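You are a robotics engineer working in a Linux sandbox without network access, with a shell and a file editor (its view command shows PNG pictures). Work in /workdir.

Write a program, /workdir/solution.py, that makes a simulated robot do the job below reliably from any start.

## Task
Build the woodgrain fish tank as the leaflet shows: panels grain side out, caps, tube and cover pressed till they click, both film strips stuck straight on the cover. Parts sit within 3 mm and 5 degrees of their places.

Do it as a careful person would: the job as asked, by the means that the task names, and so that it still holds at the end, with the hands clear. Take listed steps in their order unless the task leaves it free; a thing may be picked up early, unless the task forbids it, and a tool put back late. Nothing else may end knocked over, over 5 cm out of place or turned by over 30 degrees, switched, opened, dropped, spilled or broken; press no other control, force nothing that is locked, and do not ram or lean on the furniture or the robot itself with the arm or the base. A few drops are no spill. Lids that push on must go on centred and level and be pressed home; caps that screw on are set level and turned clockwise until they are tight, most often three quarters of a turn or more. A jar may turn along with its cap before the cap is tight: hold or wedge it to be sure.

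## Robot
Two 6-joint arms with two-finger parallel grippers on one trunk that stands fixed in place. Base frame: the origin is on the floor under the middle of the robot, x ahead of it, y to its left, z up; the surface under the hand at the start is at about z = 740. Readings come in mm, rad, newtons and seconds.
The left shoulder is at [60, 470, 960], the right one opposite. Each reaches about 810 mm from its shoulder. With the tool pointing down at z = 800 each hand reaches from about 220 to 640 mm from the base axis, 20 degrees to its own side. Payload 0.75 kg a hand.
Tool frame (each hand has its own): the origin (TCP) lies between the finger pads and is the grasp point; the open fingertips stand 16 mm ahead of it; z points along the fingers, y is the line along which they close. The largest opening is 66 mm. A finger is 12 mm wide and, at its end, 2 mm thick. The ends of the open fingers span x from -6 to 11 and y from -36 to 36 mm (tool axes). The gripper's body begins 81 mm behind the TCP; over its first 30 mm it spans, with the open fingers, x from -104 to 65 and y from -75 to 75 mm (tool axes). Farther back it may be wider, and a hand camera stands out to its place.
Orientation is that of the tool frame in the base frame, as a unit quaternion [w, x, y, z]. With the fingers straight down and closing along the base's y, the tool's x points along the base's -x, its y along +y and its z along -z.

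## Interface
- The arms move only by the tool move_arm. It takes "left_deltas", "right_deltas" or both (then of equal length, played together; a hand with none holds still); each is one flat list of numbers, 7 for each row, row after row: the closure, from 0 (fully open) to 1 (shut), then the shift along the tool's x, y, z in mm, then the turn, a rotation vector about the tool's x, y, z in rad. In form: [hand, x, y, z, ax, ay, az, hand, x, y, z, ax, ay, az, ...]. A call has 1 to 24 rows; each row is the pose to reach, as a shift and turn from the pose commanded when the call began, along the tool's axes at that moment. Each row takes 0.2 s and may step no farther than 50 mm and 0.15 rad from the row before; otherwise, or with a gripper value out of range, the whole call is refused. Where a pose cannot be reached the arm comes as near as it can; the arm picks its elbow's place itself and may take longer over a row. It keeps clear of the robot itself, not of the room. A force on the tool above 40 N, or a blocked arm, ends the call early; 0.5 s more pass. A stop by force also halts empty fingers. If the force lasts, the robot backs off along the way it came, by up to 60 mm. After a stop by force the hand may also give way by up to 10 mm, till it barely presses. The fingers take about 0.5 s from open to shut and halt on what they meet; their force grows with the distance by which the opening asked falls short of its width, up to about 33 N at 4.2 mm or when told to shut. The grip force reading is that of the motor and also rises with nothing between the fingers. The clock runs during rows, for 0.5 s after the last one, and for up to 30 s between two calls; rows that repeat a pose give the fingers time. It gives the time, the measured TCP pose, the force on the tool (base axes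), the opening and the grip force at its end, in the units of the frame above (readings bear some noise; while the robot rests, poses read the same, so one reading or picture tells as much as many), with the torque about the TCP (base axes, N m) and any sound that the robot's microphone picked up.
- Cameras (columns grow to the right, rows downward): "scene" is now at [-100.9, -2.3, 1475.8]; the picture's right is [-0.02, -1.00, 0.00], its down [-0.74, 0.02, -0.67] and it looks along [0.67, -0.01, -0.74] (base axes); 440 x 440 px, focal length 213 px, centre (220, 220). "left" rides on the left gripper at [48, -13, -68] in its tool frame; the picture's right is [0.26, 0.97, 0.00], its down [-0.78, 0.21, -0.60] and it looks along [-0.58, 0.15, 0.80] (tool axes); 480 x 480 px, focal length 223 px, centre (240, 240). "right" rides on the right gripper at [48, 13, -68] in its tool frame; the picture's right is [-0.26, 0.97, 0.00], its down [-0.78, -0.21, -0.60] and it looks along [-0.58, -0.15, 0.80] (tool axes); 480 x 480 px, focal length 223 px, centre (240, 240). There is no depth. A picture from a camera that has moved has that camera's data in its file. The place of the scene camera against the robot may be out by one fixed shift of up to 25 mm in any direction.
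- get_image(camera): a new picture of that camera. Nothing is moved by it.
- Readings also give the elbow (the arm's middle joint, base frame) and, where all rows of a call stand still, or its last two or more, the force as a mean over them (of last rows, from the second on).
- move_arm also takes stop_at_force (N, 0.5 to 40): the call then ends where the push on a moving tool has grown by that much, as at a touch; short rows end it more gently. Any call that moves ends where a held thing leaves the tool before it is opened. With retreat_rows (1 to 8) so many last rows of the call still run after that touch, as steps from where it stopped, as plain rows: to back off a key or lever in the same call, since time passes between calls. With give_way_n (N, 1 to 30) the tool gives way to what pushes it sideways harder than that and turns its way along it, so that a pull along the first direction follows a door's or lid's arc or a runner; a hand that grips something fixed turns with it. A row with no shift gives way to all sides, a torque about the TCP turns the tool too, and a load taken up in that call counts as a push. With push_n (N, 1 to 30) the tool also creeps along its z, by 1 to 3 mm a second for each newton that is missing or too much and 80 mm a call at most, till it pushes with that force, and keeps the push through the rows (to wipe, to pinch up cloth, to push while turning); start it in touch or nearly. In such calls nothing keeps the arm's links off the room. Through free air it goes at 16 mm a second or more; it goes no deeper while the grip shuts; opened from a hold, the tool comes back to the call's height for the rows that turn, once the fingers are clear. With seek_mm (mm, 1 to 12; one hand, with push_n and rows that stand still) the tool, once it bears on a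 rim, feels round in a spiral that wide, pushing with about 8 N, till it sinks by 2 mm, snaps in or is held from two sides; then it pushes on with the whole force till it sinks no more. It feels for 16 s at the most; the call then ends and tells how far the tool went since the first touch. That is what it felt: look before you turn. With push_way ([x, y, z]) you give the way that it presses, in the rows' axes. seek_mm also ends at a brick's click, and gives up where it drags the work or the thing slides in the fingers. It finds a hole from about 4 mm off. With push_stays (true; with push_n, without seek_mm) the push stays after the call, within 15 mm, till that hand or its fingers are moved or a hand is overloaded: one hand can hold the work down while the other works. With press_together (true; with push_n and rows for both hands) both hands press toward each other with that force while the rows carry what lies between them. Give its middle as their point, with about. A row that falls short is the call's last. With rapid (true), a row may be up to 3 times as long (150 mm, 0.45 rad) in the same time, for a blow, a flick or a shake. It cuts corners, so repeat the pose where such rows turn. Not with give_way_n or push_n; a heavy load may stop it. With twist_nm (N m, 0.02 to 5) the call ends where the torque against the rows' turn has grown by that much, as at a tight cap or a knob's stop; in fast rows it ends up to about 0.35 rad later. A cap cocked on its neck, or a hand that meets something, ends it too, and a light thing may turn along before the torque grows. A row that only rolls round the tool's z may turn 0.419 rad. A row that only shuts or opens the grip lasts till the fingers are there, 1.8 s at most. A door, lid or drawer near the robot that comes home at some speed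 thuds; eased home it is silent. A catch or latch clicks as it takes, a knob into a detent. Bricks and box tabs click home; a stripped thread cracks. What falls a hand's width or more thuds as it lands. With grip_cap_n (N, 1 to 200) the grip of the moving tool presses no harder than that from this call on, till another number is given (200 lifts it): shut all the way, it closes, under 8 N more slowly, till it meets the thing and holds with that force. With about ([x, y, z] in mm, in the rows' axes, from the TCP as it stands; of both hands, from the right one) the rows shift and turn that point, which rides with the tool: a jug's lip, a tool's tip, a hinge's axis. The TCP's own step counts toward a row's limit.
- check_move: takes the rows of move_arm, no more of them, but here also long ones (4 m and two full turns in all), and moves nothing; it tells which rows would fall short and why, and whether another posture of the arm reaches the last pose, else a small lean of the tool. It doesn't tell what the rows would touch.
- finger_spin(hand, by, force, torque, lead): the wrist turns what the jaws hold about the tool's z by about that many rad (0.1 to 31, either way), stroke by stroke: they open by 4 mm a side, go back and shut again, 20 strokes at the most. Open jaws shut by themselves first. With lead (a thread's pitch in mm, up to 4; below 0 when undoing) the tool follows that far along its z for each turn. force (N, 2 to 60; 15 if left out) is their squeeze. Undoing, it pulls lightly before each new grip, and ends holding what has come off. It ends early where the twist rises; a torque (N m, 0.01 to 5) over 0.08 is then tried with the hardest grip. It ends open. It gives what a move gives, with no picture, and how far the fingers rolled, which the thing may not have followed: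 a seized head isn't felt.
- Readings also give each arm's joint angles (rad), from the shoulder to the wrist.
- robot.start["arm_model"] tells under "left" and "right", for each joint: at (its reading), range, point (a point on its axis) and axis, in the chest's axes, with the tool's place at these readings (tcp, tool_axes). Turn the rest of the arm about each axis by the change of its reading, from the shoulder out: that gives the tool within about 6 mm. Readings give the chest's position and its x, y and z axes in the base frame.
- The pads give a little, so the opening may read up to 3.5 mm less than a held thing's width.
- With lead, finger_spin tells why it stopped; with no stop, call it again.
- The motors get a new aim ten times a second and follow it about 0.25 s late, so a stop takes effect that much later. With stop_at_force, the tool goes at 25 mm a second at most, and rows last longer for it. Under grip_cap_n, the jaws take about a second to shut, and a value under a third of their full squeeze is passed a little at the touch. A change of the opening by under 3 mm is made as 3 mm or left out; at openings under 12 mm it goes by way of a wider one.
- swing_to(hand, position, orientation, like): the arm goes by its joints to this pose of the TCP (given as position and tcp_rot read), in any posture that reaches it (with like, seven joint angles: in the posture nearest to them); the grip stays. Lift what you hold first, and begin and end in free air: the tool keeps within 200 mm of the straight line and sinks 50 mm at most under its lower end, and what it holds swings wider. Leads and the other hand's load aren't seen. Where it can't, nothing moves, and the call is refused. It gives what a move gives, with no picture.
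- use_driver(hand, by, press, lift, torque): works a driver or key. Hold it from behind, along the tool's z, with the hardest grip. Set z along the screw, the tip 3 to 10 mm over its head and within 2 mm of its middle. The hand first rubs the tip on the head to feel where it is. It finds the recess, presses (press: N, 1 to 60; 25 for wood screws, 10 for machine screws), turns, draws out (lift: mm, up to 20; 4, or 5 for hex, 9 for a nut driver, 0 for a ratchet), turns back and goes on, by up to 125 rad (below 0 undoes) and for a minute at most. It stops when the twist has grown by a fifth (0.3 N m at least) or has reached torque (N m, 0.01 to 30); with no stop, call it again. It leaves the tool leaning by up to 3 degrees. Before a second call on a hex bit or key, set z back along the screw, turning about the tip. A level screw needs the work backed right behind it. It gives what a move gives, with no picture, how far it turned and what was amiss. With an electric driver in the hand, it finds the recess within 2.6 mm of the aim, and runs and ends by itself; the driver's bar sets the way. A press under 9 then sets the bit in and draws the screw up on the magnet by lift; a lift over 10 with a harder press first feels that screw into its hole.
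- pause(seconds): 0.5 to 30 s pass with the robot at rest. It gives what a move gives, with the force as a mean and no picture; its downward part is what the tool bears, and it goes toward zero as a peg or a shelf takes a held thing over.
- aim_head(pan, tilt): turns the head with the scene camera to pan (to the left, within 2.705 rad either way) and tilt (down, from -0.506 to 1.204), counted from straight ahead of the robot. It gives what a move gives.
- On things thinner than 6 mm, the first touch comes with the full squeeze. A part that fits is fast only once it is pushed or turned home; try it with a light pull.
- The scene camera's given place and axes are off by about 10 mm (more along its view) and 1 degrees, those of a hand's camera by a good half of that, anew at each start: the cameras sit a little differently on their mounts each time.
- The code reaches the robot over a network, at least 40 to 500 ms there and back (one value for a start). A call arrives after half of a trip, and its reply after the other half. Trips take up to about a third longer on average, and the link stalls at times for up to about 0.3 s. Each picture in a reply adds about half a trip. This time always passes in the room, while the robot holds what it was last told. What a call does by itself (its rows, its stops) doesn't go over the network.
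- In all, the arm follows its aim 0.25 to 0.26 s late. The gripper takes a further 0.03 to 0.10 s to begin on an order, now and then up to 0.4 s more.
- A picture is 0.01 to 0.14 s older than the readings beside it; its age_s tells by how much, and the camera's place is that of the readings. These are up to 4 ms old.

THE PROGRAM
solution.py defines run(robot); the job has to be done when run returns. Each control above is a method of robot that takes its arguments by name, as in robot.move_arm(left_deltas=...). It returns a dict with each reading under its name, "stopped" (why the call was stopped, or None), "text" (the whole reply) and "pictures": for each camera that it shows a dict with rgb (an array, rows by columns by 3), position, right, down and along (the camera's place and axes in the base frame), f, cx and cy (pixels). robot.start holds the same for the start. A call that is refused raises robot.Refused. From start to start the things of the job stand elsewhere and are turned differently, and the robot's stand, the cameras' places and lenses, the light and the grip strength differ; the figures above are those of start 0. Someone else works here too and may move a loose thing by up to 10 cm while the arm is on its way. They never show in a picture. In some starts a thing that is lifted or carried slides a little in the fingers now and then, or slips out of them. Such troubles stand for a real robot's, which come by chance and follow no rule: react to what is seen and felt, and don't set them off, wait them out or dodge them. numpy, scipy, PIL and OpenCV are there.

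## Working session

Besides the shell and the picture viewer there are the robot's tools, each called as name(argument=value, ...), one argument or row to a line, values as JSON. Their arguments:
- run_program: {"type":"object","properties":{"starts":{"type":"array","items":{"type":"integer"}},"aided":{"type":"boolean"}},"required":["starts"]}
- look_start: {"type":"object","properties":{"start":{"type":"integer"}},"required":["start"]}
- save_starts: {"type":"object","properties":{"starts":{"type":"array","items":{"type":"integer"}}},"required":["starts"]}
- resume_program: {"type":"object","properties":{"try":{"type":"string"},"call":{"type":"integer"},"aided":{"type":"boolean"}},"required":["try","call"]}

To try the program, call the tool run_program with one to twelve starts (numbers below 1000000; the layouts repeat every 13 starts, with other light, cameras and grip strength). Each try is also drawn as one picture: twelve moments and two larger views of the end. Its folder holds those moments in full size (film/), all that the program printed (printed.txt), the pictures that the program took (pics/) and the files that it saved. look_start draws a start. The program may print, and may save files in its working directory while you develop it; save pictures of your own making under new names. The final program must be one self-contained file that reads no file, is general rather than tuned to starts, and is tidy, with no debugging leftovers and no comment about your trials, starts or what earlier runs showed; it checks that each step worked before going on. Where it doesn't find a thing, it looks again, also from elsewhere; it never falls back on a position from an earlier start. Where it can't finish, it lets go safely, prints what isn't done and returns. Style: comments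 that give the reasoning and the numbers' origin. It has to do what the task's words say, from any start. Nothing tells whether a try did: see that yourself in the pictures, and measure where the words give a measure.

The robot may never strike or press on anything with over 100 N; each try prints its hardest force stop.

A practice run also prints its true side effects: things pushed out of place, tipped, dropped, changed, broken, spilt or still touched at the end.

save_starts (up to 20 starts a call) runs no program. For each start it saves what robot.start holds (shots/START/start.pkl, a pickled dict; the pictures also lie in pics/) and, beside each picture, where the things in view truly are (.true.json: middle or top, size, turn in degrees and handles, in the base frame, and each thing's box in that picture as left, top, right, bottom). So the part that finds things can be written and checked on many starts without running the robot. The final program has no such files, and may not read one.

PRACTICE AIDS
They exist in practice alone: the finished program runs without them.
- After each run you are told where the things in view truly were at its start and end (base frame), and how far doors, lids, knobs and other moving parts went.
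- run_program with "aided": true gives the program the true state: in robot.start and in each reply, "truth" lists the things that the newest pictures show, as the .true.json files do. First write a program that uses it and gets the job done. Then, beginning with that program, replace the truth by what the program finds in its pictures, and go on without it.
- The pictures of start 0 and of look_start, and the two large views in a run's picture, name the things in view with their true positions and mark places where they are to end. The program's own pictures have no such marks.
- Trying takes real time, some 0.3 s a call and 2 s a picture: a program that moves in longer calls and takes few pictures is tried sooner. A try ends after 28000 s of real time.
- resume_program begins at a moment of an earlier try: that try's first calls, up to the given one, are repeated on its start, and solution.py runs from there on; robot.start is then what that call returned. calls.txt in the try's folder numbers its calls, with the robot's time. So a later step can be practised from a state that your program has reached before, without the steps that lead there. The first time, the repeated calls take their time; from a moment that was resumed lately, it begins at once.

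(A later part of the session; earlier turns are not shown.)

```bash
cd /workdir && ls && wc -l src/*.py && cat dev/mk.sh && cat dev/ed.py && cat exp/full.py
```

```text
bak
dev
exp
pics
runs
shots
solution.py
src
start0
t.py
t2.py
tr.py
v
   150 src/10_geom.py
    75 src/20_shapes.py
   140 src/25_parts.py
   374 src/30_vision.py
   222 src/40_arm.py
   159 src/45_bench.py
   176 src/50_find.py
   221 src/55_plan.py
   169 src/60_skills.py
   145 src/65_handle.py
   269 src/70_build.py
   229 src/75_film.py
    40 src/80_job.py
  2369 total
#!/bin/bash
# mk.sh [experiment file]: development build; mk.sh final: the finished program
cd /workdir
if [ "$1" = final ]; then cat src/*.py > solution.py; else cat src/*.py dev/log.py "$@" > solution.py; echo 'run=spied(run)' >> solution.py; fi
python3 -c "compile(open('solution.py').read(),'solution.py','exec')" && wc -l solution.py
def sub(f,a,b):
    f=f if '/' in f else __import__('glob').glob(f'/workdir/src/{f}*')[0]
    s=open(f).read(); assert s.count(a)==1,(f,a,s.count(a)); open(f,'w').write(s.replace(a,b))
def between(f,a,b,new):
    """replaces from the start of a up to (not including) b; b=None: to the end"""
    f=f if '/' in f else __import__('glob').glob(f'/workdir/src/{f}*')[0]
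    s=open(f).read(); assert s.count(a)==1,(f,a,s.count(a)); i=s.index(a); j=len(s) if b is None else s.index(b,i+1); open(f,'w').write(s[:i]+new+s[j:])
# the whole job, with a checkpoint before each step; after a resume it skips the steps done
_W,_persist=Worker,Worker.persist
def persist(s,step,*a):
    s.count=getattr(s,'count',-1)+1
    if not s.more.get('count',0)<=s.count<=globals().get('LAST',99): return
    if s.count: checkpoint(s,count=s.count)
    dbg('=====',s.count,step.__name__,a[0][0].name if a and isinstance(a[0],list) else '',f'clock {LOG[-1]["rep"].get("clock") if LOG else 0}')
    _persist(s,step,*a)
Worker.persist=persist
def Worker(robot): return builder(robot,_W)
```

```bash
cd /workdir && cat src/70_build.py src/80_job.py
```

```text
# ----------------------------------------------------------------------------
# Fitting parts into their seats
# ----------------------------------------------------------------------------

# A part's place: its pose on the host, the way in (poses against that one), the height
# under which it counts as entered, and whether it has to be pressed till it clicks.
Seat = collections.namedtuple("Seat", "host pose way entered clicks")

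HOME = 4.5  # a part that is home may still look up to so high above its place
SEATED = [0.8, 0.8, 0.4, 0.3, 0.3, 0.5]  # its play there, in mm and degrees


def straight_way(first, last):
    return [shift(z=first), shift(z=last)]


def tilted_way(length, entry, lead):
    """For a part with 1 mm of play lengthwise, too little to hit: one end goes in ahead and short
    of its stop, is pushed up to that, and so leaves all the play to the other end."""
    tilt = turn(0, -lead / length)
    return [shift(0, -2.5, entry + 6 + lead / 2) @ tilt, shift(0, -2.5, entry + lead / 5) @ tilt,
            shift(0, 2, entry - lead / 6) @ tilt, shift(0, 1.5, entry - lead)]


def height(part, seat):
    """How far the part's highest end is above its place."""
    return (apply(part.pose, part.skin) - apply(seat.host.pose @ seat.pose, part.skin))[:, 2].max()


def distance(part, seat):
    return np.linalg.norm(apply(part.pose, part.middle) - apply(seat.host.pose @ seat.pose, part.middle))


class Builder(Handler):
    def stations(self):
        """Places to which the plinth can be slid, the best first. The arms' reaches overlap
        only near the robot and its middle line, where the plinth just leaves room round the film."""
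        bench, plinth = self.bench, self.bench.plinth
        room, rim = Room(standing(bench, plinth)), plinth.skin[plinth.skin[:, 2] > 7]
        best = bench.board.pose @ shift(20, 15 - bench.board.pose[1, 3])
        if np.linalg.norm(untwist(inv(best) @ plinth.pose) * [1, 1, 0, 0, 0, 200]) < 30:
            yield plinth.pose
        for x, y in sorted(itertools.product(range(-15, 76, 15), range(-45, 76, 15)), key=lambda at: np.hypot(1.3 * at[0] - 5, at[1])):
            way = untwist(inv(plinth.pose) @ best @ shift(x, y))
            if all(room.admits(plinth.pose @ twist(way * share), rim, 5 * share) for share in np.linspace(1, 0.2, 9)):
                yield best @ shift(x, y)

    def place_plinth(self, serves, misses=(10, 5, 0)):
        """Slides the plinth to the first station that serves for what comes next, if possible
        even where the slide ends as far off as it may (mm)."""
        plinth = self.bench.plinth

        def would_serve(station):
            local, plinth.local = plinth.local, inv(plinth.parent.pose) @ station
            try:
                return serves()
            except Trouble:
                return False
            finally:
                plinth.local = local

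        for miss in misses:
            for station in self.stations():
                if all(would_serve(station @ shift(*aside)) for aside in set(itertools.product(span(miss), span(miss)))):
                    return self.shift_plinth(station)
        raise Trouble("no hand can take it there")

    def shift_plinth(self, goal):
        """It trails behind the corner by which it is dragged, so each pull takes the one that is farthest out."""
        plinth = self.bench.plinth
        handles = [plinth] + [part for part in self.bench.panels + self.bench.caps if part.seated]
        for near_enough in (4, 10, 12, 12):
            way = untwist(inv(plinth.pose) @ goal)
            if np.linalg.norm(way * [1, 1, 0, 0, 0, 120]) < near_enough:
                return
            hands = [(arm, grasp._replace(pose=pose, penalty=grasp.penalty - np.linalg.norm((goal - plinth.pose) @ pose[:, 3]) / 8))
                     for arm in self.rig.arms if not arm.held for part in handles for grasp in part.grasps
                     for pose in [inv(plinth.pose) @ part.pose @ grasp.pose]]
            room = Room(standing(self.bench))
            here = Holds(plinth, hands, [plinth.pose], room)
            options = (leg for share in (1, 0.5) for leg in legs(here, Holds(plinth, hands, [plinth.pose @ twist(way * share)], room)))
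            leg = next(options, None)
            require(leg, "no hand can take hold of the plinth")
            self.slide(plinth, leg)

    def goals(self, part, seat):
        pose = seat.host.pose @ seat.pose
        return [pose @ spin for spin in turned(np.eye(4), 0, 360, 15)] if part.small else [pose]

    def within_reach(self, part, seat):
        """Whether some hand can hold the part in the seat, and some hand where it is."""
        hands = [(arm, grasp) for arm in self.rig.arms for grasp in part.grasps]
        room = Room(standing(self.bench, part))
        places = [self.goals(part, seat)] + ([] if part.hand else [[part.pose]])
        return all(any(legs(holds, holds)) for poses in places for holds in [Holds(part, hands, poses, room)])

    def best_route(self, parts, seat):
        parts = [part for part in parts if part.hand or self.within_reach(part, seat)]
        for regrip in (False, True):
            routes = {part: plan_route(part, self.goals(part, seat), self.rig.arms, regrip) for part in parts}
            if any(routes.values()):
                return min((option for option in routes.items() if option[1]), key=lambda option: sum(leg.cost for leg in option[1]))
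        return None, None

    def advance(self, parts, seat):
        """Takes the next step that brings one of the parts toward the seat. Tells whether it is in."""
        self.take_stock(seat.host, *parts)
        loose = [part for part in parts if part.found and not part.seated]
        require(loose and seat.host.found, "a part isn't in sight")
        # A part that is in a hand or on the seat goes before its likes.
        loose = [part for part in loose if part.hand] or [part for part in loose if distance(part, seat) < 14] or loose
        if seat.clicks and distance(loose[0], seat) < 6 and not loose[0].hand and not loose[0].balked:
            return self.press_home(loose[0], seat)
        part, route = self.best_route(loose, seat)
        if not route:
            self.place_plinth(lambda: any(self.within_reach(part, seat) for part in loose))
            part, route = self.best_route(loose, seat)
        for arm in self.rig.arms:
            if arm.held and (not route or (arm.held.balked and arm.held.stands)):
                return self.put_aside(arm)
        require(route, "no hand can take it there")
        leg = route[0]
        if not part.hand:
            self.pick(part, leg.arm, leg.grasp)
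        elif len(route) == 1:
            self.insert(leg.arm, seat._replace(pose=inv(seat.host.pose) @ leg.goal))
        elif part.stands:
            self.set_down(leg.arm, leg.goal)
        else:
            self.hand_over(*route)
        return part.seated

    def persist(self, step, *args):
        """Repeats a step till it says that it is done, mending troubles on the way."""
        troubles = []
        for _ in range(20):
            try:
                if step(*args):
                    return
            except (Trouble, self.robot.Refused) as trouble:
                troubles.append(str(trouble))
                self.recover()
                require(troubles.count(troubles[-1]) < 4, troubles[-1])
        raise Trouble("it gets no farther")

    def push(self, arm, force, pose=None, offsets=((0, 0),) * 3):
        """Bears down at the present height, where the hand is or at offsets from a pose."""
        pose = arm.tool.pose if pose is None else pose
        drop = (apply(arm.tool.pose, TIP) - apply(pose, TIP))[2]
        self.rig.command({arm: [arm.pushing(shift(x, y, drop) @ pose, -force * EZ) for x, y in offsets]})

    def ease(self, arm):
        """Takes the push off, but for a trace that keeps the arm from springing back up."""
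        self.push(arm, 0.15)

    def press(self, arm, most):
        """Pushes ever harder till something clicks or the fingers slip."""
        clicks, start = self.rig.clicks, apply(arm.tool.pose, TIP)
        for force in range(8, most + 1, 4):
            self.push(arm, force)
            if self.rig.clicks > clicks or np.linalg.norm(apply(arm.tool.pose, TIP) - start) > most / 8:
                break

    def press_home(self, part, seat):
        """Presses on top of a part that sits in its seat. By the task it clicks at 25 N
        at the latest; the joints' friction may take 10 N more."""
        hands = [(arm, grasp) for arm in self.rig.arms for grasp in part.presses]
        holds, clicks = Holds(part, hands, [part.pose], Room(standing(self.bench, part))), self.rig.clicks
        for leg in itertools.islice(legs(holds, holds), 1):
            shifts = self.approach(part, leg.arm, leg.grasp._replace(pose=shift(z=2) @ leg.grasp.pose))
            self.rig.follow({leg.arm: leg.arm.line(shift(z=-1) @ part.pose @ leg.grasp.pose)}, 15, free=False)
            self.push(leg.arm, 3)
            if self.rig.clicks == clicks:
                self.press(leg.arm, 36)
            self.ease(leg.arm)
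            self.withdraw(leg.arm, shifts)
            self.bench.plinth.unsettle(1.5)
            if self.rig.clicks > clicks:
                part.seated = True
                part.put(seat.host, seat.pose, SEATED)
            self.look(leg.arm.camera)
        part.balked = not part.seated
        require(part.seated, f"the {part.name} won't click")
        return True

    def rub(self, arm, seat, at_least):
        """Circles ever wider round the aim under a light push, till a part that stands on its seat's rim drops
        in. The soft arm takes up most of these circles; the part goes round by a millimetre or two."""
        angles = np.linspace(0, 2.5 * np.pi, 13)
        aim, clicks = seat.host.pose @ seat.pose @ inv(arm.held.local), self.rig.clicks
        for count in range(1, 6):
            self.push(arm, 4, aim, 1.2 * count * np.c_[np.cos(angles), np.sin(angles)])
            self.push(arm, 6)
            if self.rig.clicks > clicks or (count >= at_least and height(arm.held, seat) < seat.entered):
                break

    def insert(self, arm, seat):
        part, rig, clicks = arm.held, self.rig, self.rig.clicks
        shallow = seat.entered < HOME  # too much so to see whether the part has entered

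        def tool(offset):
            return seat.host.pose @ seat.pose @ offset @ inv(part.local)

        def clicked():
            return seat.clicks and rig.clicks > clicks

        def lower_than(limit):
            part.unsettle(1)
            self.bench.plinth.unsettle(1.5)
            self.look(camera)
            return height(part, seat) < limit or clicked()

        self.make_way_for(arm)
        self.travel(arm, arm.solve(tool(shift(z=part.rise))))
        self.look(arm.camera)
        camera = self.watch(arm, part, seat.host, seat.host.pose @ seat.pose)
        self.look(camera)
        # Where it catches, it is tried again about a millimetre off the aim.
        for attempt, mm in enumerate((0, 0.3, 0.8)):
            self.reach(arm, tool(seat.way[0]), 40, tries=1)
            self.look(arm.camera)
            self.look(camera)
            require(seat.host.found, "the work has been moved")
            require(arm.feels(arm.grasp), f"the {part.name} has slipped out")
            part.balked = not Room(standing(self.bench), 0).admits_arm(arm, arm.solve(tool(shift(z=2))), arm.width)
            require(not part.balked, f"the {part.name} has turned in the fingers")
            aside = shift(*self.bench.random.normal(0, mm, 2))
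            rig.follow({arm: arm.line(*(tool(aside @ pose) for pose in seat.way[1:]))}, 15, free=False)
            if not lower_than(seat.entered) or (shallow and not clicked()):
                if not part.stands:
                    continue  # rubbed, a panel or the tube would only swing round between the pads
                self.rub(arm, seat, shallow * (3 + attempt))
                if not lower_than(max(seat.entered, HOME)):
                    continue
            if seat.way[-1][2, 3] > 5:
                rig.follow({arm: arm.line(tool(shift(z=1)))}, 30, free=False)
            self.push(arm, 3)
            if seat.clicks and not clicked():
                self.press(arm, 16 if part.small else 28)  # as much as the grip bears
            if clicked() or (lower_than(HOME) and not (shallow and seat.clicks and attempt < 2)):
                break
        else:
            part.unsettle(3)
            part.balked = True
            raise Trouble(f"the {part.name} won't go home")
        self.ease(arm)
        self.let_go(arm, seat.host, seat.pose, SEATED)
        part.seated = clicked() or not seat.clicks
        if not part.seated:
            part.doubt([0, 0, 1.5, 2, 2, 0])
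        self.bench.plinth.unsettle(1.5)
        self.look(camera)


def steps(bench):
    """The leaflet's steps 2 to 8: what is to be done, the parts that can serve, and the seat."""
    plinth, (x, y) = bench.plinth, POSTS[0]
    for name, parts, yaw, out in (("back", bench.panels[2:], 180, x), ("front", bench.panels[2:], 0, x),
                                  ("right", bench.panels[:2], 90, y), ("left", bench.panels[:2], -90, y)):
        way = tilted_way(np.ptp(parts[0].skin[:, 1]), 40, 12)
        yield f"the {name} panel", parts, Seat(plinth, turn(2, yaw * DEG) @ shift(-out, 0, FLOOR), way, 37, False)
    for name, post in zip(("back left", "back right", "front left", "front right"), POSTS):
        yield f"the {name} cap", bench.caps, Seat(plinth, shift(*post, POST_TOP), straight_way(16, 2.5), 5, True)
    yield "the tank", [bench.tank], Seat(plinth, shift(z=FLOOR), straight_way(62, 30), 37, False)
    yield "the hood", [bench.hood], Seat(bench.tank, shift(z=115), straight_way(12, -0.5), 2.7, False)
    yield "the tube", [bench.tube], Seat(bench.hood, shift(LAMP, 0, 20), tilted_way(136, 19, 9), 16, True)
    yield "the cover", [bench.cover], Seat(bench.hood, shift(PADS, 0, 9), straight_way(28, 0), 3, True)


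# ----------------------------------------------------------------------------
# The job
# ----------------------------------------------------------------------------

class Worker(Finisher):
    def prepare(self):
        """The leaflet's first step: the plinth, put where both hands reach all of it."""
        self.take_stock(*self.bench.parts)
        require(self.bench.plinth.found, "the plinth isn't in sight")
        _, panels, seat = next(steps(self.bench))
        self.place_plinth(lambda: self.within_reach(panels[0], seat), [0])
        return True

    def retire(self, arm):
        """Sets down what the hand still holds, and takes it out of the way."""
        if arm.held:
            self.put_aside(arm)
        self.rig.grip({arm: OPEN})
        self.stand_aside(arm)
        return True


def run(robot):
    worker = Worker(robot)
    todo = [("finding the kit", worker.get_bearings), ("the plinth", worker.prepare)]
    todo += [(name, worker.advance, parts, seat) for name, parts, seat in steps(worker.bench)]
    todo += [(f"{doing} the film strip on the {name}", step, place) for name, place in FILM_PLACES.items()
             for doing, step in (("laying", worker.lay_film), ("pressing", worker.press_film))]
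    try:
        while todo:
            worker.persist(*todo[0][1:])
            del todo[0]
        print("The fish tank is built.")
    except Trouble as trouble:
        print(f"Gave up: {trouble}. Not done: {', '.join(name for name, *_ in todo)}.")
    for arm in worker.rig.arms:
        try:
            worker.persist(worker.retire, arm)
        except Trouble as trouble:
            print(f"The {arm.side} hand isn't put away: {trouble}.")
```

```bash
cd /workdir && cat src/55_plan.py src/60_skills.py
```

```text
# ----------------------------------------------------------------------------
# Planning: clear ways, good viewpoints, and which hand takes a part how.
# ----------------------------------------------------------------------------

class Room:
    """All that stands in a hand's way, as (piece, pose) pairs. A plan once made is checked
    with less `care`, so that a millimetre's correction doesn't overthrow it."""

    def __init__(self, placed, care=1.0):
        self.care = care
        corners = [apply(T, piece.points) for piece, T in placed]
        self.low, self.high = np.array([c.min(0) for c in corners]), np.array([c.max(0) for c in corners])
        self.planes = [np.c_[piece.normals, piece.offsets] @ inv(T) for piece, T in placed]

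    def admits(self, pose, points, margins):
        points = apply(pose, points)
        margins = np.broadcast_to(margins, len(points))
        low, high = points - margins[:, None], points + margins[:, None]
        for k in np.flatnonzero(((self.low < high.max(0)) & (self.high > low.min(0))).all(1)):
            near = ((self.low[k] < high) & (self.high[k] > low)).all(1)
            if ((points[near] @ self.planes[k][:, :3].T + self.planes[k][:, 3]).max(1) < margins[near]).any():
                return False
        return True

    def admits_arm(self, arm, angles, opening, extra=0.0):
        points, margins = arm.cloud(angles, opening)
        return np.isfinite(arm.strain(angles)) and self.admits(arm.pose_at(angles), points, self.care * margins + extra)


def standing(bench, without=None):
    """The pieces of all that no hand carries."""
    return [(piece, pose) for body in bench.solids() if not body.hand and not body.rides_on(without)
            for pose in [body.pose] for piece in body.pieces]


def carried(bench, arm):
    return [(piece, body.pose) for body in bench.solids() if body.hand is arm.tool for piece in body.pieces]


def clear_path(arm, goal, room):
    """The shortest of a few paths up, over and down, by the joints, that keeps clear; else a detour.

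    The margin grows with the distance from the ends, as the arm cuts corners on its way."""
    def lifts(q):
        tucked = np.where([0, 1, 1, 0, 0, 0], PARK, q)
        return [q, q - [0, 0.1, 0, 0, 0, 0], q - [0, 0.25, 0, 0, 0, 0], (q + tucked) / 2, tucked]

    def length(corners):
        return np.linalg.norm(np.diff(corners, axis=0) * [1, 1, 0.6, 0.3, 0.3, 0.2], axis=1).sum()

    def passes(q, margin):
        points, margins = arm.cloud(q, arm.width)
        pose = arm.pose_at(q)
        return room.admits(pose, points, margins + margin) and (
            not arm.held or room.admits(pose @ arm.held.local, arm.held.skin, margin))

    def detours(q):
        options = q + arm.tool.world.random.normal(size=(40, 6)) * 0.25 - [0.1, 0.1, 0, 0, 0, 0]
        return itertools.islice((q for q in options if np.isfinite(arm.strain(q)) and passes(q, 22)), 12)

    def candidates():
        yield from sorted(([start, a, b, goal] for a in lifts(start) for b in lifts(goal)), key=length)
        yield from ([start, a, lifts(a)[-1], lifts(goal)[-1], goal] for a in detours(start))
        yield from ([start, lifts(start)[-1], lifts(b)[-1], b, goal] for b in detours(goal))

    start = arm.tool.angles
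    for corners in candidates():
        fine = np.vstack([np.linspace(a, b, 8) for a, b in zip(corners, corners[1:])])
        places = np.r_[0, np.cumsum(strides(arm.side, fine))]
        ticks = np.linspace(0, places[-1], int(places[-1] / 15) + 2)[1:]
        path = resample(fine, places, ticks)
        margins = np.minimum(0.2 * np.minimum(ticks, places[-1] - ticks), 22)
        if all(passes(path[i], margins[i]) for i in np.argsort(-margins)[:-1]):
            return list(path)
    return None


def uncertainty(part, other, cov):
    """How unsure the part's place on another thing is, in mm, in the worst direction at its ends."""
    ends = apply(part.pose, [part.skin.min(0), part.skin.max(0)])
    gain = part.gain() - other.gain()
    G = np.vstack([gain[:3] + np.cross(gain[3:].T, end).T for end in ends])
    return np.sqrt(np.linalg.eigvalsh(G @ cov @ G.T)[-1] / 2)


def viewpoints(arm, room, focus, farthest):
    """Joint angles, drawn at random, at which the arm's camera has a point in view."""
    count = 4000
    draw = functools.partial(arm.tool.world.random.uniform, size=count)
    poses = np.tile(np.eye(4), (count, 1, 1))
    poses[:, :3, :3] = Rotation.from_euler("ZYX", np.c_[draw(-3.2, 3.2), draw(2.2, 3.6), draw(-0.7, 0.7)]).as_matrix()
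    # The fingers leave the upper half of the picture free.
    spots = unit(np.c_[draw(-0.3, 0.3), draw(-0.6, 0), np.ones(count)]) * draw(130, farthest)[:, None]
    poses[:, :3, 3] = focus - np.einsum("nij,nj->ni", poses[:, :3, :3], apply(arm.camera.local, spots))
    options = arm.solve(poses)
    return list(itertools.islice((q for q in options[arm.strain(options) < 1] if room.admits_arm(arm, q, OPEN, 25)), 30))


def best_viewpoint(arm, room, part, other, lens):
    """Joint angles at which the arm's camera tells most about where the part is on the other thing."""
    bench = part.world

    def doubt_left(angles):
        saved, joints, width = bench.save(), arm.tool.joints, arm.width
        arm.stand(arm.reading_for(angles), OPEN)
        # The picture has to show both, not lean on what is thought to be known of either.
        for body in (part, bench.plinth):
            body.doubt([3, 3, 2, 0.5, 0.5, 1])
        marks = bench.marks(lens, [body for body in bench.bodies() if body is part or body.rides_on(bench.plinth)])
        H = marks.slopes()[marks.sure] / 1.2
        left = uncertainty(part, other, np.linalg.solve(np.eye(len(bench.cov)) + bench.cov @ (H.T @ H), bench.cov))
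        arm.stand(joints, width)
        bench.restore(saved)
        return left

    return min(viewpoints(arm, room, apply(part.pose, part.middle) - 15 * EZ, 300), key=doubt_left, default=None)


def way_out(arm, part, pose, grasp, room):
    """Shifts that take the hand, with or without the part, from a grasp into free air:
    straight up or, for a small part under something, out from under it first."""
    tool = pose @ grasp.pose
    back = -30 * unit(tool[:3, 2] * [1, 1, 0]) + 2 * EZ
    for shifts in [[part.rise * EZ]] + [[back, back + part.rise * EZ]] * int(part.small):
        steps = [shift(*s) for a, b in zip([0 * EZ] + shifts, shifts) for s in np.linspace(a, b, 4)]
        if (all(room.admits_arm(arm, arm.solve(step @ tool), grasp.opening + 2 * room.care) for step in steps)
                and not (part.small and not all(room.admits(step @ pose, part.middle[None], 7) for step in steps[1:]))):
            return shifts
    return None


class Holds:
    """The ways to hold a part at some poses, with their costs. Reach is worked out for all
    at once; whether there is room for the hand, only for those that come into question."""

    def __init__(self, part, hands, poses, room):
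        self.part, self.hands, self.poses, self.room, self.checked = part, hands, poses, room, {}
        self.costs = np.zeros((len(poses), len(hands)))
        for arm in {arm for arm, _ in hands}:
            own = [k for k, hand in enumerate(hands) if hand[0] is arm]
            tools = np.array(poses)[:, None] @ np.array([hands[k][1].pose for k in own])
            self.costs[:, own] = np.maximum(*(arm.strain(arm.solve(shift(z=z) @ tools)) for z in (0, part.rise)))
        self.costs += [grasp.penalty / 2 for _, grasp in hands]

    def has_room(self, i, k):
        arm, grasp = self.hands[k]
        key = arm, (self.poses[i] @ grasp.pose).round(2).tobytes()
        if key not in self.checked:
            self.checked[key] = way_out(arm, self.part, self.poses[i], grasp, self.room) is not None
        if not self.checked[key]:
            self.costs[i, k] = np.inf
        return self.checked[key]


# One hand's carrying of a part to a pose.
Leg = collections.namedtuple("Leg", "cost arm grasp start goal")


def legs(starts, goals):
    """The possible legs between two sets of holds, the cheapest first."""
    unused = np.zeros(len(starts.hands))
    while True:
        costs = starts.costs.min(0) + goals.costs.min(0) + unused
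        k = costs.argmin()
        i, j = starts.costs[:, k].argmin(), goals.costs[:, k].argmin()
        if np.isinf(costs[k]):
            return
        if starts.has_room(i, k) and goals.has_room(j, k):
            unused[k] = np.inf
            yield Leg(costs[k], *starts.hands[k], starts.poses[i], goals.poses[j])


def free_spots(part, room):
    """Places on the board, with room round them, where a part can be set down to be gripped anew."""
    for x, y in itertools.product(range(-120, 121, 40), range(-360, 361, 40)):
        spot = part.world.board.pose @ shift(x, y, -part.skin[:, 2].min())
        if not part.small:
            poses = [spot @ pose for pose in turned(np.eye(4), 0, 360, 30)]
            yield from ([pose] for pose in poses if room.admits(pose @ shift(z=9), part.skin, 8))
        elif abs(y) < 210 and room.admits(spot, [[0, 0, 23]], 22):
            if part.hand or part.pose[2, 2] < 0.5:
                yield from ([spot @ rest] for rest in part.rests[1:])
            yield [spot @ pose for pose in turned(np.eye(4), 0, 360, 15)]


def meeting_spots():
    """Poses in the air between the arms at which one hand may pass a part to the other."""
    for y, yaw, roll in itertools.product((-80, 80), range(0, 360, 30), (0, -45, 45)):
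        yield [shift(380, y, 950) @ turn(2, yaw * DEG) @ turn(1, roll * DEG)]


def hands_pass(first, second, rise):
    """Whether the taking hand can come in beside the giving one, and that one then draw back."""
    def angles(leg, back):
        return leg.arm.solve(first.goal @ leg.grasp.pose @ shift(z=-back))

    return np.isfinite(first.arm.strain(angles(first, rise))) and all(
        Room(first.arm.pieces(angles(first, a), first.grasp.opening)).admits_arm(second.arm, angles(second, b), 40, 20)
        for a, b in ((0, 0), (0, rise), (rise, 0)))


def plan_route(part, goals, arms, regrip):
    """The best single leg from where the part is to one of the goals; with `regrip`, the best two."""
    room = Room(standing(part.world, part), 0.3 if part.hand else 1)
    any_hand = [(arm, grasp) for arm in arms for grasp in part.grasps]
    first_hand = [(arm, arm.grasp._replace(pose=inv(part.local))) for arm in arms if arm.held is part] or any_hand
    here = Holds(part, first_hand, [part.pose], room)
    if part.hand:
        here.costs[:], here.has_room = 0, lambda i, k: True
    if not regrip:
        return list(itertools.islice(legs(here, Holds(part, first_hand, goals, room)), 1))

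    there, routes, tries = Holds(part, any_hand, goals, room), [], 1 if part.stands else 6
    for spot in free_spots(part, room) if part.stands else meeting_spots():
        seconds = list(itertools.islice(legs(Holds(part, any_hand, spot[:1], room), there), tries))
        firsts = itertools.islice(legs(here, Holds(part, first_hand, spot, room)), tries) if seconds else []
        routes += [[a, b] for a in firsts for b in seconds
                   if part.stands or (a.arm is not b.arm and hands_pass(a, b, part.rise))]
    return min(routes, key=lambda route: route[0].cost + route[1].cost, default=None)


# ----------------------------------------------------------------------------
# Looking and getting about
# ----------------------------------------------------------------------------

# Postures of the left hand from which its camera overlooks its half of the table, high above
# all things: x, y, z, then heading, tilt and roll in degrees. The right hand mirrors them.
# They differ in every joint, so the same pictures calibrate the arm.
LOOKOUTS = ((480, 250, 990, -100, -10, 10), (420, 120, 980, -60, 10, 20), (300, 120, 970, -20, 0, -30),
            (300, 330, 1000, -10, 0, 0), (540, 190, 1000, -10, 10, -10), (500, 380, 1000, 0, 0, -25))


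class Scout:
    """Keeps the bench's model true to what the cameras show."""

    def __init__(self, robot):
        self.robot, self.bench = robot, Bench()
        self.rig = Rig(robot, self.bench)
        scene = robot.start["pictures"]["scene"]
        pose = shift(*scene["position"])
        pose[:3, :3] = Rotation.from_matrix(np.transpose([scene["right"], scene["down"], scene["along"]])).as_matrix()
        self.head = Node(self.bench, "scene", None, pose)
        self.head.doubt([15, 15, 20, 1, 1, 1])
        self.lenses = {arm: View(robot.start["pictures"][arm.side], arm.camera) for arm in self.rig.arms}

    def picture(self, camera):
        return View(self.robot.get_image(camera=camera.name)["pictures"][camera.name], camera)

    def room(self, arm, more=()):
        return Room(standing(self.bench) + carried(self.bench, self.rig.other(arm)) + list(more))

    def travel(self, arm, angles):
        require(np.isfinite(arm.strain(angles)), "out of reach")
        if np.abs(angles - arm.tool.angles).max() < 0.03:
            return
        path = clear_path(arm, angles, self.room(arm))
        require(path, "no clear way")
        require(self.rig.follow({arm: path}, 150 if arm.held else 210), "stopped on the way")
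        if arm.held:
            arm.held.unsettle(1)

    def stand_aside(self, arm):
        """Takes an arm out of the other's way."""
        self.travel(arm, np.r_[0.1, PARK[1:3], arm.tool.angles[3:] if arm.held else PARK[3:]])

    def make_way_for(self, arm):
        other = self.rig.other(arm)
        try:
            self.stand_aside(other)
        except Trouble:
            self.stand_aside(arm)
            self.stand_aside(other)

    def look(self, camera):
        """Updates the filter from a new picture. A part that isn't where it was expected is
        sought nearby, and failing that counts as lost."""
        bench, view = self.bench, self.picture(camera)
        bodies = [finger for arm in self.rig.arms for finger in arm.fingers] + bench.bodies()
        saved = bench.save()
        supports = bench.fit(view, bodies)
        seen = {part: tally(supports[body] for body in part.group) for part in bench.parts if part.found and not part.seated}
        strays = [part for part, (share, count) in seen.items() if share < 0.5 and count * (1 - share) > 7 + part.radius / 6]
        if strays:
            bench.restore(saved)
            supports = bench.fit(view, [body for body in bodies if not any(map(body.rides_on, strays))])
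        for part in strays:
            share, count = seen[part]
            # Poor light may explain half of the edges missing; whether a hand still has it, the fingers tell.
            part.mark(self.seek_nearby(part, view, count) or share > 0.33 or bool(part.hand))
        view.supports = bench.support(view, bodies) if strays else supports
        return view

    def seek_nearby(self, part, view, expected):
        """Tells whether the view shows the part a little way off, and if so puts it there."""
        bench, saved = self.bench, self.bench.save()
        fingers = [finger for arm in self.rig.arms if arm.held is part for finger in arm.fingers]
        for mm in (4,) if part.hand else (2, 12):
            part.unsettle(mm)
            if part.hand:
                part.hand.loosen(1)
            elif not part.stands:
                part.doubt([0, 0, 0, 0, 5, 0])  # a panel may have flopped over in its slot
            supports = bench.fit(view, part.group + fingers)
            share, count = tally(supports[body] for body in part.group)
            if share > 0.7 and count > expected / 2:
                return True
            bench.restore(saved)
        return False

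    def inspect(self, part, arm):
        """Finds a part anew in close views from three sides; one view can't tell how a cap lies."""
        focus, ways, sights = apply(part.pose, part.middle), [], []

        def way(angles):
            return unit(apply(arm.pose_at(angles), arm.camera.local[:3, 3]) - focus)

        self.rig.grip({arm: OPEN})
        open_view = Room(standing(self.bench, part))
        options = [q for q in viewpoints(arm, self.room(arm), focus, 170 + part.radius)
                   if open_view.admits(shift(*focus), np.outer(np.arange(15, 130, 5), way(q)), 4)]
        require(options, "no place to look from")
        for _ in range(3):
            angles = min(options, key=lambda q: max((way(q) @ other for other in ways), default=-way(q)[2]))
            ways.append(way(angles))
            self.travel(arm, angles)
            part.mark(False)
            sights.append(Sight(self.bench, self.look(arm.camera)))
        find(part, sights)
        part.inspected = True

    def lookout(self, arm, index):
        x, y, z, heading, tilt, roll = LOOKOUTS[index] * np.array([1, SIDE[arm.side]] * 3)
        return inverse(arm.side, shift(x, y, z) @ turn(2, heading * DEG) @ turn(1, np.pi - tilt * DEG) @ turn(2, roll * DEG))

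    def get_bearings(self):
        """Finds the board, and each hand camera's place against it, from scratch."""
        bench = self.bench
        for arm in self.rig.arms:
            self.rig.swing(arm, PARK)
        view = self.picture(self.head)
        find_board(bench, view)
        require(bench.fit(view, bench.bodies())[bench.board][0] > 0.5, "the board isn't in sight")
        sights = [Sight(bench, view)]
        for part in (bench.leaflet, bench.plinth):
            find(part, sights)
        for arm in self.rig.arms:
            for index in range(len(LOOKOUTS)):
                self.travel(arm, self.lookout(arm, index))
                view, saved = self.picture(arm.camera), bench.save()
                bench.fit(view, arm.fingers)
                shares = [share for share, count in bench.fit(view, bench.bodies()).values() if count > 15]
                if len(shares) > 2 and np.mean(shares) > 0.78:
                    break
                bench.restore(saved)
            else:
                raise Trouble(f"the {arm.side} camera's pictures don't match the scene")
            sights.append(Sight(bench, view))
        self.search(sights, 4)
        return True

    def search(self, sights=(), at_least=1):
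        """Looks from one lookout after another till all parts are found."""
        bench, arms = self.bench, [arm for arm in self.rig.arms if not arm.held]
        order = range(1 if sights else 0, len(LOOKOUTS))
        if not sights:
            for arm in self.rig.arms:
                self.stand_aside(arm)
            sights = [Sight(bench, self.look(self.head))]
        for batch in (order[:at_least + 1], order[at_least + 1:]):
            for arm in arms if batch else ():
                for index in batch:
                    self.travel(arm, self.lookout(arm, index))
                    sights.append(Sight(bench, self.look(arm.camera)))
                self.stand_aside(arm)
            for sight in sights:
                sight.predict(bench)
            for part in bench.parts:
                if not part.found and not part.seated:
                    find(part, sights)
            if all(part.found for part in bench.parts):
                break
        for part in bench.parts:
            part.sought = True

    def take_stock(self, *needed):
        """Searches for what is needed and lost. Anything else that is lost may lie in the way, and is searched for once."""
        if any(not part.found and (part in needed or not part.sought) for part in self.bench.parts):
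            self.search()
```

```bash
cd /workdir && cat src/65_handle.py src/45_bench.py; grep -n "svd" src/*.py
```

```text
# ----------------------------------------------------------------------------
# Taking, passing and setting down
# ----------------------------------------------------------------------------

class Handler(Scout):
    def reach(self, arm, pose, speed=70.0, within=1.5, tries=3):
        """A straight move through free air, repeated while the readings show it to be off."""
        for _ in range(tries):
            require(self.rig.follow({arm: arm.line(pose)}, speed), "stopped on the way")
            if np.linalg.norm(untwist(inv(pose) @ arm.tool.pose) * [1, 1, 1, 80, 80, 80]) < within:
                break

    def clasp(self, arm, part, grasp):
        """Shuts the fingers. They centre the part and turn its faces to theirs."""
        self.rig.grip({arm: 0.0})
        if not arm.feels(grasp):
            self.rig.grip({arm: grasp.opening})
            return False
        off = untwist(shift(*-TIP) @ inv(arm.tool.pose) @ part.pose @ grasp.pose @ shift(*TIP))
        local = shift(*TIP) @ twist(off * [1, 0, 1, 0, 1, 0]) @ shift(*-TIP) @ inv(grasp.pose)
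        part.put(arm.tool, local, [1.5, 0.5, 1.5, 1, 2, 1], inv(local) @ shift(*TIP))
        arm.held, arm.grasp, part.balked = part, grasp, False
        return True

    def approach(self, part, arm, grasp):
        """Brings the open hand over the part, looks closely, and goes down round it."""
        def way():
            require(part.found, f"the {part.name} has been moved")
            if part.hand:
                return [-part.rise * (part.pose @ grasp.pose)[:3, 2]]
            shifts = way_out(arm, part, part.pose, grasp, Room(standing(self.bench, part), 0.3))
            require(shifts, f"no room round the {part.name}")
            return shifts

        if not part.hand:
            self.make_way_for(arm)
        self.rig.grip({arm: OPEN})
        for _ in range(2):
            hover = shift(*way()[-1]) @ part.pose @ grasp.pose
            self.travel(arm, arm.solve(hover))
            share, _ = self.look(arm.camera).supports[part]
            if part.small and grasp.width and share < 0.8 and not part.inspected:
                self.inspect(part, arm)
                raise Trouble(f"the {part.name} needed a closer look")
            shifts = way()
            if np.linalg.norm(hover[:3, 3] - shifts[-1] - (part.pose @ grasp.pose)[:3, 3]) < 6:
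                break
        self.rig.grip({arm: grasp.opening})
        for step in shifts[-2::-1]:
            self.reach(arm, shift(*step) @ part.pose @ grasp.pose)
        self.reach(arm, part.pose @ grasp.pose)
        return shifts

    def withdraw(self, arm, shifts):
        start = arm.tool.pose
        for step in shifts:
            self.reach(arm, shift(*step) @ start, tries=1)

    def pick(self, part, arm, grasp):
        shifts = self.approach(part, arm, grasp)
        gripped, part.inspected = self.clasp(arm, part, grasp), False
        self.withdraw(arm, shifts)
        require(gripped, f"missed the {part.name}")
        self.look(arm.camera)

    def let_go(self, arm, parent, local, sigmas):
        """Opens the hand, which leaves the part at about that pose on the parent, and takes it away upward."""
        part, arm.held = arm.held, None
        self.rig.grip({arm: arm.grasp.opening})
        part.put(parent, local, sigmas, inv(local) @ shift(*local[:3, 3]))
        self.withdraw(arm, [45 * EZ])

    def set_down(self, arm, goal, fall=0):
        part, board = arm.held, self.bench.board
        self.make_way_for(arm)
        self.travel(arm, arm.solve(shift(z=part.rise) @ goal @ inv(part.local)))
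        self.look(arm.camera)
        self.reach(arm, shift(z=6) @ goal @ inv(part.local))
        self.rig.follow({arm: arm.line(shift(z=-1.5) @ goal @ inv(part.local))}, 20, free=False)
        self.let_go(arm, board, inv(board.pose) @ shift(z=-fall) @ goal, [3, 3, 0.5, 0.3, 0.3, 3])
        self.look(arm.camera)

    def put_aside(self, arm):
        """Sets a part down wherever there is room. If it has slid up the fingers, so that
        their tips stick out under it, it is let go that much higher."""
        spots = [pose for spot in free_spots(arm.held, Room(standing(self.bench))) for pose in spot]
        for fall in (0, 4, 8, 16) if spots else ():
            route = plan_route(arm.held, shift(z=fall) @ spots, [arm], False)
            if route:
                return self.set_down(arm, route[0].goal, fall)
        raise Trouble(f"no place to set down the {arm.held.name}")

    def hand_over(self, first, second):
        giver, taker, part = first.arm, second.arm, first.arm.held
        self.travel(giver, giver.solve(first.goal @ inv(part.local)))
        self.approach(part, taker, second.grasp)
        if self.clasp(taker, part, second.grasp):
            giver.held = None
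            self.rig.grip({giver: giver.grasp.opening})
            part.unsettle(2)
        empty = giver if taker.held else taker
        self.withdraw(empty, [-part.rise * empty.tool.pose[:3, 2]])
        require(taker.held, f"the other hand missed the {part.name}")
        self.stand_aside(giver)

    def slide(self, part, leg):
        """Drags a thing that is too heavy to lift by a corner."""
        arm, board = leg.arm, self.bench.board
        shifts = self.approach(part, arm, leg.grasp)
        if not self.clasp(arm, part, leg.grasp):
            self.withdraw(arm, shifts)
            raise Trouble(f"missed the {part.name}")
        start, level = arm.tool.pose, board.pose @ flattened(inv(board.pose) @ part.pose)
        goal = shift(z=1) @ leg.goal @ inv(level) @ start
        # The drag bends the soft arm by about 4 mm.
        self.rig.follow({arm: arm.line(shift(*4 * unit((goal - start)[:2, 3])) @ goal)}, 40, free=False)
        self.let_go(arm, board, flattened(inv(board.pose) @ arm.tool.pose @ inv(start) @ level), [8, 8, 0.3, 0.1, 0.1, 5])
        self.rig.grip({arm: OPEN})
        self.travel(arm, self.lookout(arm, 1))
        self.look(arm.camera)

    def recover(self):
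        """After a trouble: notes what has slipped out, and lifts the hands into free air."""
        for arm in self.rig.arms:
            if arm.held and not arm.feels(arm.grasp):
                part, arm.held = arm.held, None
                part.hand_to(self.bench.board)
                part.mark(False)
                self.rig.grip({arm: arm.grasp.opening})
            lifted = shift(z=55) @ arm.tool.pose
            cramped = not Room(standing(self.bench)).admits_arm(arm, arm.tool.angles, arm.width, 25)
            if cramped and np.isfinite(arm.strain(arm.solve(lifted))):
                self.rig.follow({arm: arm.line(lifted)}, 50, free=False)

    def watch(self, arm, part, host, goal):
        """Brings the other hand's camera to where it best sees the part go to its goal."""
        other = self.rig.other(arm)
        room = self.room(other, arm.pieces(arm.solve(goal @ inv(part.local)), arm.grasp.opening))
        angles = best_viewpoint(other, room, part, host, self.lenses[other])
        require(angles is not None, "no place to look from")
        self.rig.grip({other: OPEN})
        self.travel(other, angles)
        return other.camera


# ----------------------------------------------------------------------------
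# The kit: how each part can lie and be gripped, and where it belongs.
# ----------------------------------------------------------------------------

# The tool's pose on the part, the width gripped, the opening to come with, and a penalty.
Grasp = collections.namedtuple("Grasp", "pose width opening penalty")

TILTS = np.arange(-60, 61, 7.5) * DEG
# The corners of a fingertip (pad and blade) and the spot of the pad that does the holding.
TIP_CORNERS, TIP = np.array([[-6, 0, 16], [6, 0, 16], [11, 0, 13.5]]), np.array([0, 0, 9.0])


def pinches(point, closing, width, play, penalty=0.0, down=-EZ):
    """Grasps at every tilt about the closing line and with the hand either way round.
    The pads lie over the point, and the fingertips reach just as far down as it."""
    grasps = []
    for sign, tilt in itertools.product((1, -1), TILTS):
        pose = np.eye(4)
        pose[:3, :3] = np.column_stack([np.cross(sign * closing, down), sign * closing, down])
        pose = pose @ turn(1, tilt)
        reach = ((TIP_CORNERS - TIP) @ pose[:3, :3].T @ down).max()
        pose[:3, 3] = point - reach * down - pose[:3, :3] @ TIP
        grasps.append(Grasp(pose, width, min(width + 2 * play, OPEN), penalty + 0.6 * tilt ** 2))
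    return grasps


def turned(rest, first, last, step=5):
    return [turn(2, yaw * DEG) @ rest for yaw in range(first, last, step)]


ANY_WAY, EITHER_END = turned(np.eye(4), 0, 360), turned(np.eye(4), -90, 90)


class Part(Node):
    """A loose thing. `rests` are the poses in which it can lie on a flat top; lifted by `rise`,
    it is clear of its holder or seat, and an empty hand is clear of it. `presses` are the ways
    to bear on its top. One that doesn't stand would fall over or roll if it were set down."""

    def __init__(self, world, name, pieces, rests, grasps=(), presses=(), rise=45.0, stands=True):
        super().__init__(world, name, world.board, pieces=pieces)
        self.rests, self.grasps, self.presses, self.rise, self.stands = rests, grasps, presses, rise, stands
        corners = np.vstack([piece.points for piece in pieces])
        self.middle, self.radius = (corners.min(0) + corners.max(0)) / 2, np.linalg.norm(np.ptp(corners, axis=0)) / 2
        self.small, self.skin = self.radius < 50, skin(pieces, max(self.radius / 25, 3))
        self.found = self.sought = self.inspected = self.seated = False
        self.balked = False  # it wouldn't go home, and has to be gripped anew

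    @property
    def group(self):
        """The part and all that is built on it."""
        return [part for part in self.world.parts if part.rides_on(self)]

    def mark(self, found):
        for part in self.group:
            part.found, part.sought = found, False

    def unsettle(self, mm):
        """It may have slid by about so much: between the pads, or on what it stands on."""
        if self.hand:
            self.doubt(mm * np.array([1, 0.1, 1, 0.2, 2, 0.2]), inv(self.local) @ shift(*TIP))
        else:
            self.doubt(mm * np.array([1, 1, 0.1, 0.05, 0.05, 0.5]), inv(self.pose) @ shift(*self.pose[:3, 3]))


def make_panel(world, length):
    # By its faces anywhere along the top; one that lies flat, across its edges.
    places = np.arange(-90, 91, 15.0)
    places = places[np.abs(places) < length / 2 - 10]
    grasps = [g for y in places for g in pinches([0, y, 19], EX, 4, 6, (y / 60) ** 2)]
    grasps += [g for y in places[::2] for s in (-1, 1) for g in pinches([1.5 * s, y, 20], EZ, 40, 8, 3, s * EX)]
    rests = [rest for s in (-1, 1) for rest in turned(shift(z=2) @ turn(1, s * np.pi / 2) @ shift(z=-20), -90, 90)]
    name = "long panel" if length > 150 else "short panel"
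    return Part(world, name, panel_shape(length), rests, grasps, rise=62, stands=False)


def make_cap(world):
    ways = [turn(2, a)[:3, 0] for a in np.arange(0, 180, 15) * DEG]
    grasps = [g for closing in ways for g in pinches([0, 0, 2], closing, 15, 5)]
    # Where room is short, it is taken higher up and with less play.
    grasps += [g for closing in ways for g in pinches([0, 0, 5], closing, 15, 3, 1.5)]
    # One that lies on its side, with its x down, is taken by its sides or else from end to end.
    for down, closing in (turn(2, roll * DEG)[:3, :2].T for roll in (0, -20, 20)):
        grasps += pinches(2.5 * down + 7 * EZ, closing, 15, 3, 0.5 + abs(down[1]), down)
    grasps += pinches([5, 0, 9.6], EZ, 19, 5, 2, EX)
    rests = [np.eye(4), *turned(shift(-9, 0, 7.6) @ turn(1, np.pi / 2), 0, 360, 45)]
    # Fingertips 9 mm apart straddle the dome 6 mm from its centre. Their ends have to be level, or they slip off.
    presses = [Grasp(shift(z=12) @ pose @ shift(z=-6 - TIP_CORNERS[0, 2]), 0, 9, (lean / 20) ** 2)
               for lean in range(-24, 25, 8) for pose in turned(turn(0, np.pi + lean * DEG), 0, 360, 20)]
    return Part(world, "cap", cap_shape(), rests, grasps, presses)


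SIGHTS = 14  # the filter keeps track of where so many past pictures were taken from


class Bench(World):
    """The green board and all that stands on or round it."""

    def __init__(self):
        super().__init__()
        self.board = Node(self, "board", pieces=board_shape())
        self.viewpoints = itertools.cycle([Node(self, "viewpoint") for _ in range(SIGHTS)])
        self.platform = Fixture(self, "platform", pieces=platform_shape())
        self.table = Fixture(self, "table", self.board, pieces=table_shape())
        self.rack = Fixture(self, "rack", self.board, shift(-68, 280), rack_shape())
        self.block = Fixture(self, "block", self.board, shift(-107.5, 0), block_shape())
        self.rest = Fixture(self, "rest", self.board, shift(-110, -300), rest_shape())

        self.plinth = Part(self, "plinth", plinth_shape(), EITHER_END, [
            g for x, y in POSTS for closing in (EX, EY)
            for g in pinches([x, y, 24] - 3 * np.sign([x, y, 0]) * closing, closing, 18, 8)])
        self.panels = [make_panel(self, length) for length in (121, 121, 201, 201)]
        self.caps = [make_cap(self) for _ in POSTS]
        self.tank = Part(self, "tank", tank_shape(), EITHER_END,
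                         [g for x in span(58.5) for g in pinches([x, 0, 92], EX, 3, 9)], rise=75)
        self.hood = Part(self, "hood", hood_shape(), ANY_WAY,
                         pinches([HANDLE, 0, 11], EX, 12, 7) + pinches([HANDLE, 0, 11], EY, 44, 8, 1.0))
        self.tube = Part(self, "tube", tube_shape(), turned(shift(z=8), -90, 90),
                         [g for y in range(-30, 31, 15) for g in pinches([0, y, -6.5], EX, 15, 6, (y / 30) ** 2)],
                         pinches([0, 0, 6.5], EX, 0, 4.5), stands=False)
        self.cover = Part(self, "cover", cover_shape(), ANY_WAY,
                          [g for y in range(-45, 46, 15) for g in pinches([0, y, 1.5], EX, 56, 5, (y / 30) ** 2)],
                          [g for pose in turned(np.eye(4), 0, 180, 45) for g in pinches([4, 0, 30], pose[:3, 0], 0, 4.5)])
        self.strips = [Part(self, "film strip", strip_shape(DROOP), turned(shift(z=24.5), -90, 90)) for _ in range(2)]
        self.leaflet = Part(self, "leaflet", leaflet_shape(), turned(np.eye(4), -40, 41))
        # Of things of one colour the larger comes first, as the smaller would fit into its outline.
        self.parts = [self.leaflet, self.plinth, self.hood, self.cover, self.tank,
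                      *self.panels[::-1], *self.strips, self.tube, *self.caps]

        # What lies in a holder is first expected there; the panels lean 5 degrees in their slots.
        homes = [(panel, self.rack, shift(x, 0, 8) @ turn(1, -5 * DEG), [1, 2, 0.3, 0.1, 2, 0.3])
                 for panel, x in zip(self.panels, RACK_SLOTS)]
        homes += [(strip, self.block, shift(x, 0, 24.5), [1, 1, 0.5, 0.1, 0.1, 0.5])
                  for strip, x in zip(self.strips, span(27.5))]
        homes += [(self.tube, self.rest, shift(z=19), [1, 2, 0.5, 0.1, 0, 0.3])]
        for part, holder, local, sigmas in homes:
            part.put(holder, local, sigmas)
            part.found = True

    def bodies(self):
        return [self.board] + [part for part in self.parts if part.found]

    def floor(self, x, y):
        """The height of the broad top or post, if any, on which a small thing would come to lie."""
        height, plinth_tops = ground(x, y), [(self.plinth, which) for which in (0, 1, 7, 13, 19)]
        for body, which in ((self.rack, 0), (self.block, 0), *plinth_tops, (self.hood, 1)):
            if body.found:
                slab, frame = body.pieces[which], inv(self.board.pose) @ body.pose
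                low, high = slab.points.min(0), slab.points.max(0)
                places = apply(inv(frame), np.stack([x, y, height], -1))
                over = ((places > low) & (places < high))[..., :2].all(-1)
                height = np.where(over, height + high[2] - places[..., 2], height)
        return height


def ground(x, y):
    """The height of the board, or of the table beside it."""
    return np.where((np.abs(x) < BOARD[0]) & (np.abs(y) < BOARD[1]), 0.0, TABLE)


src/30_vision.py:302:        U, S, Vt = np.linalg.svd(H @ root, full_matrices=False)
```

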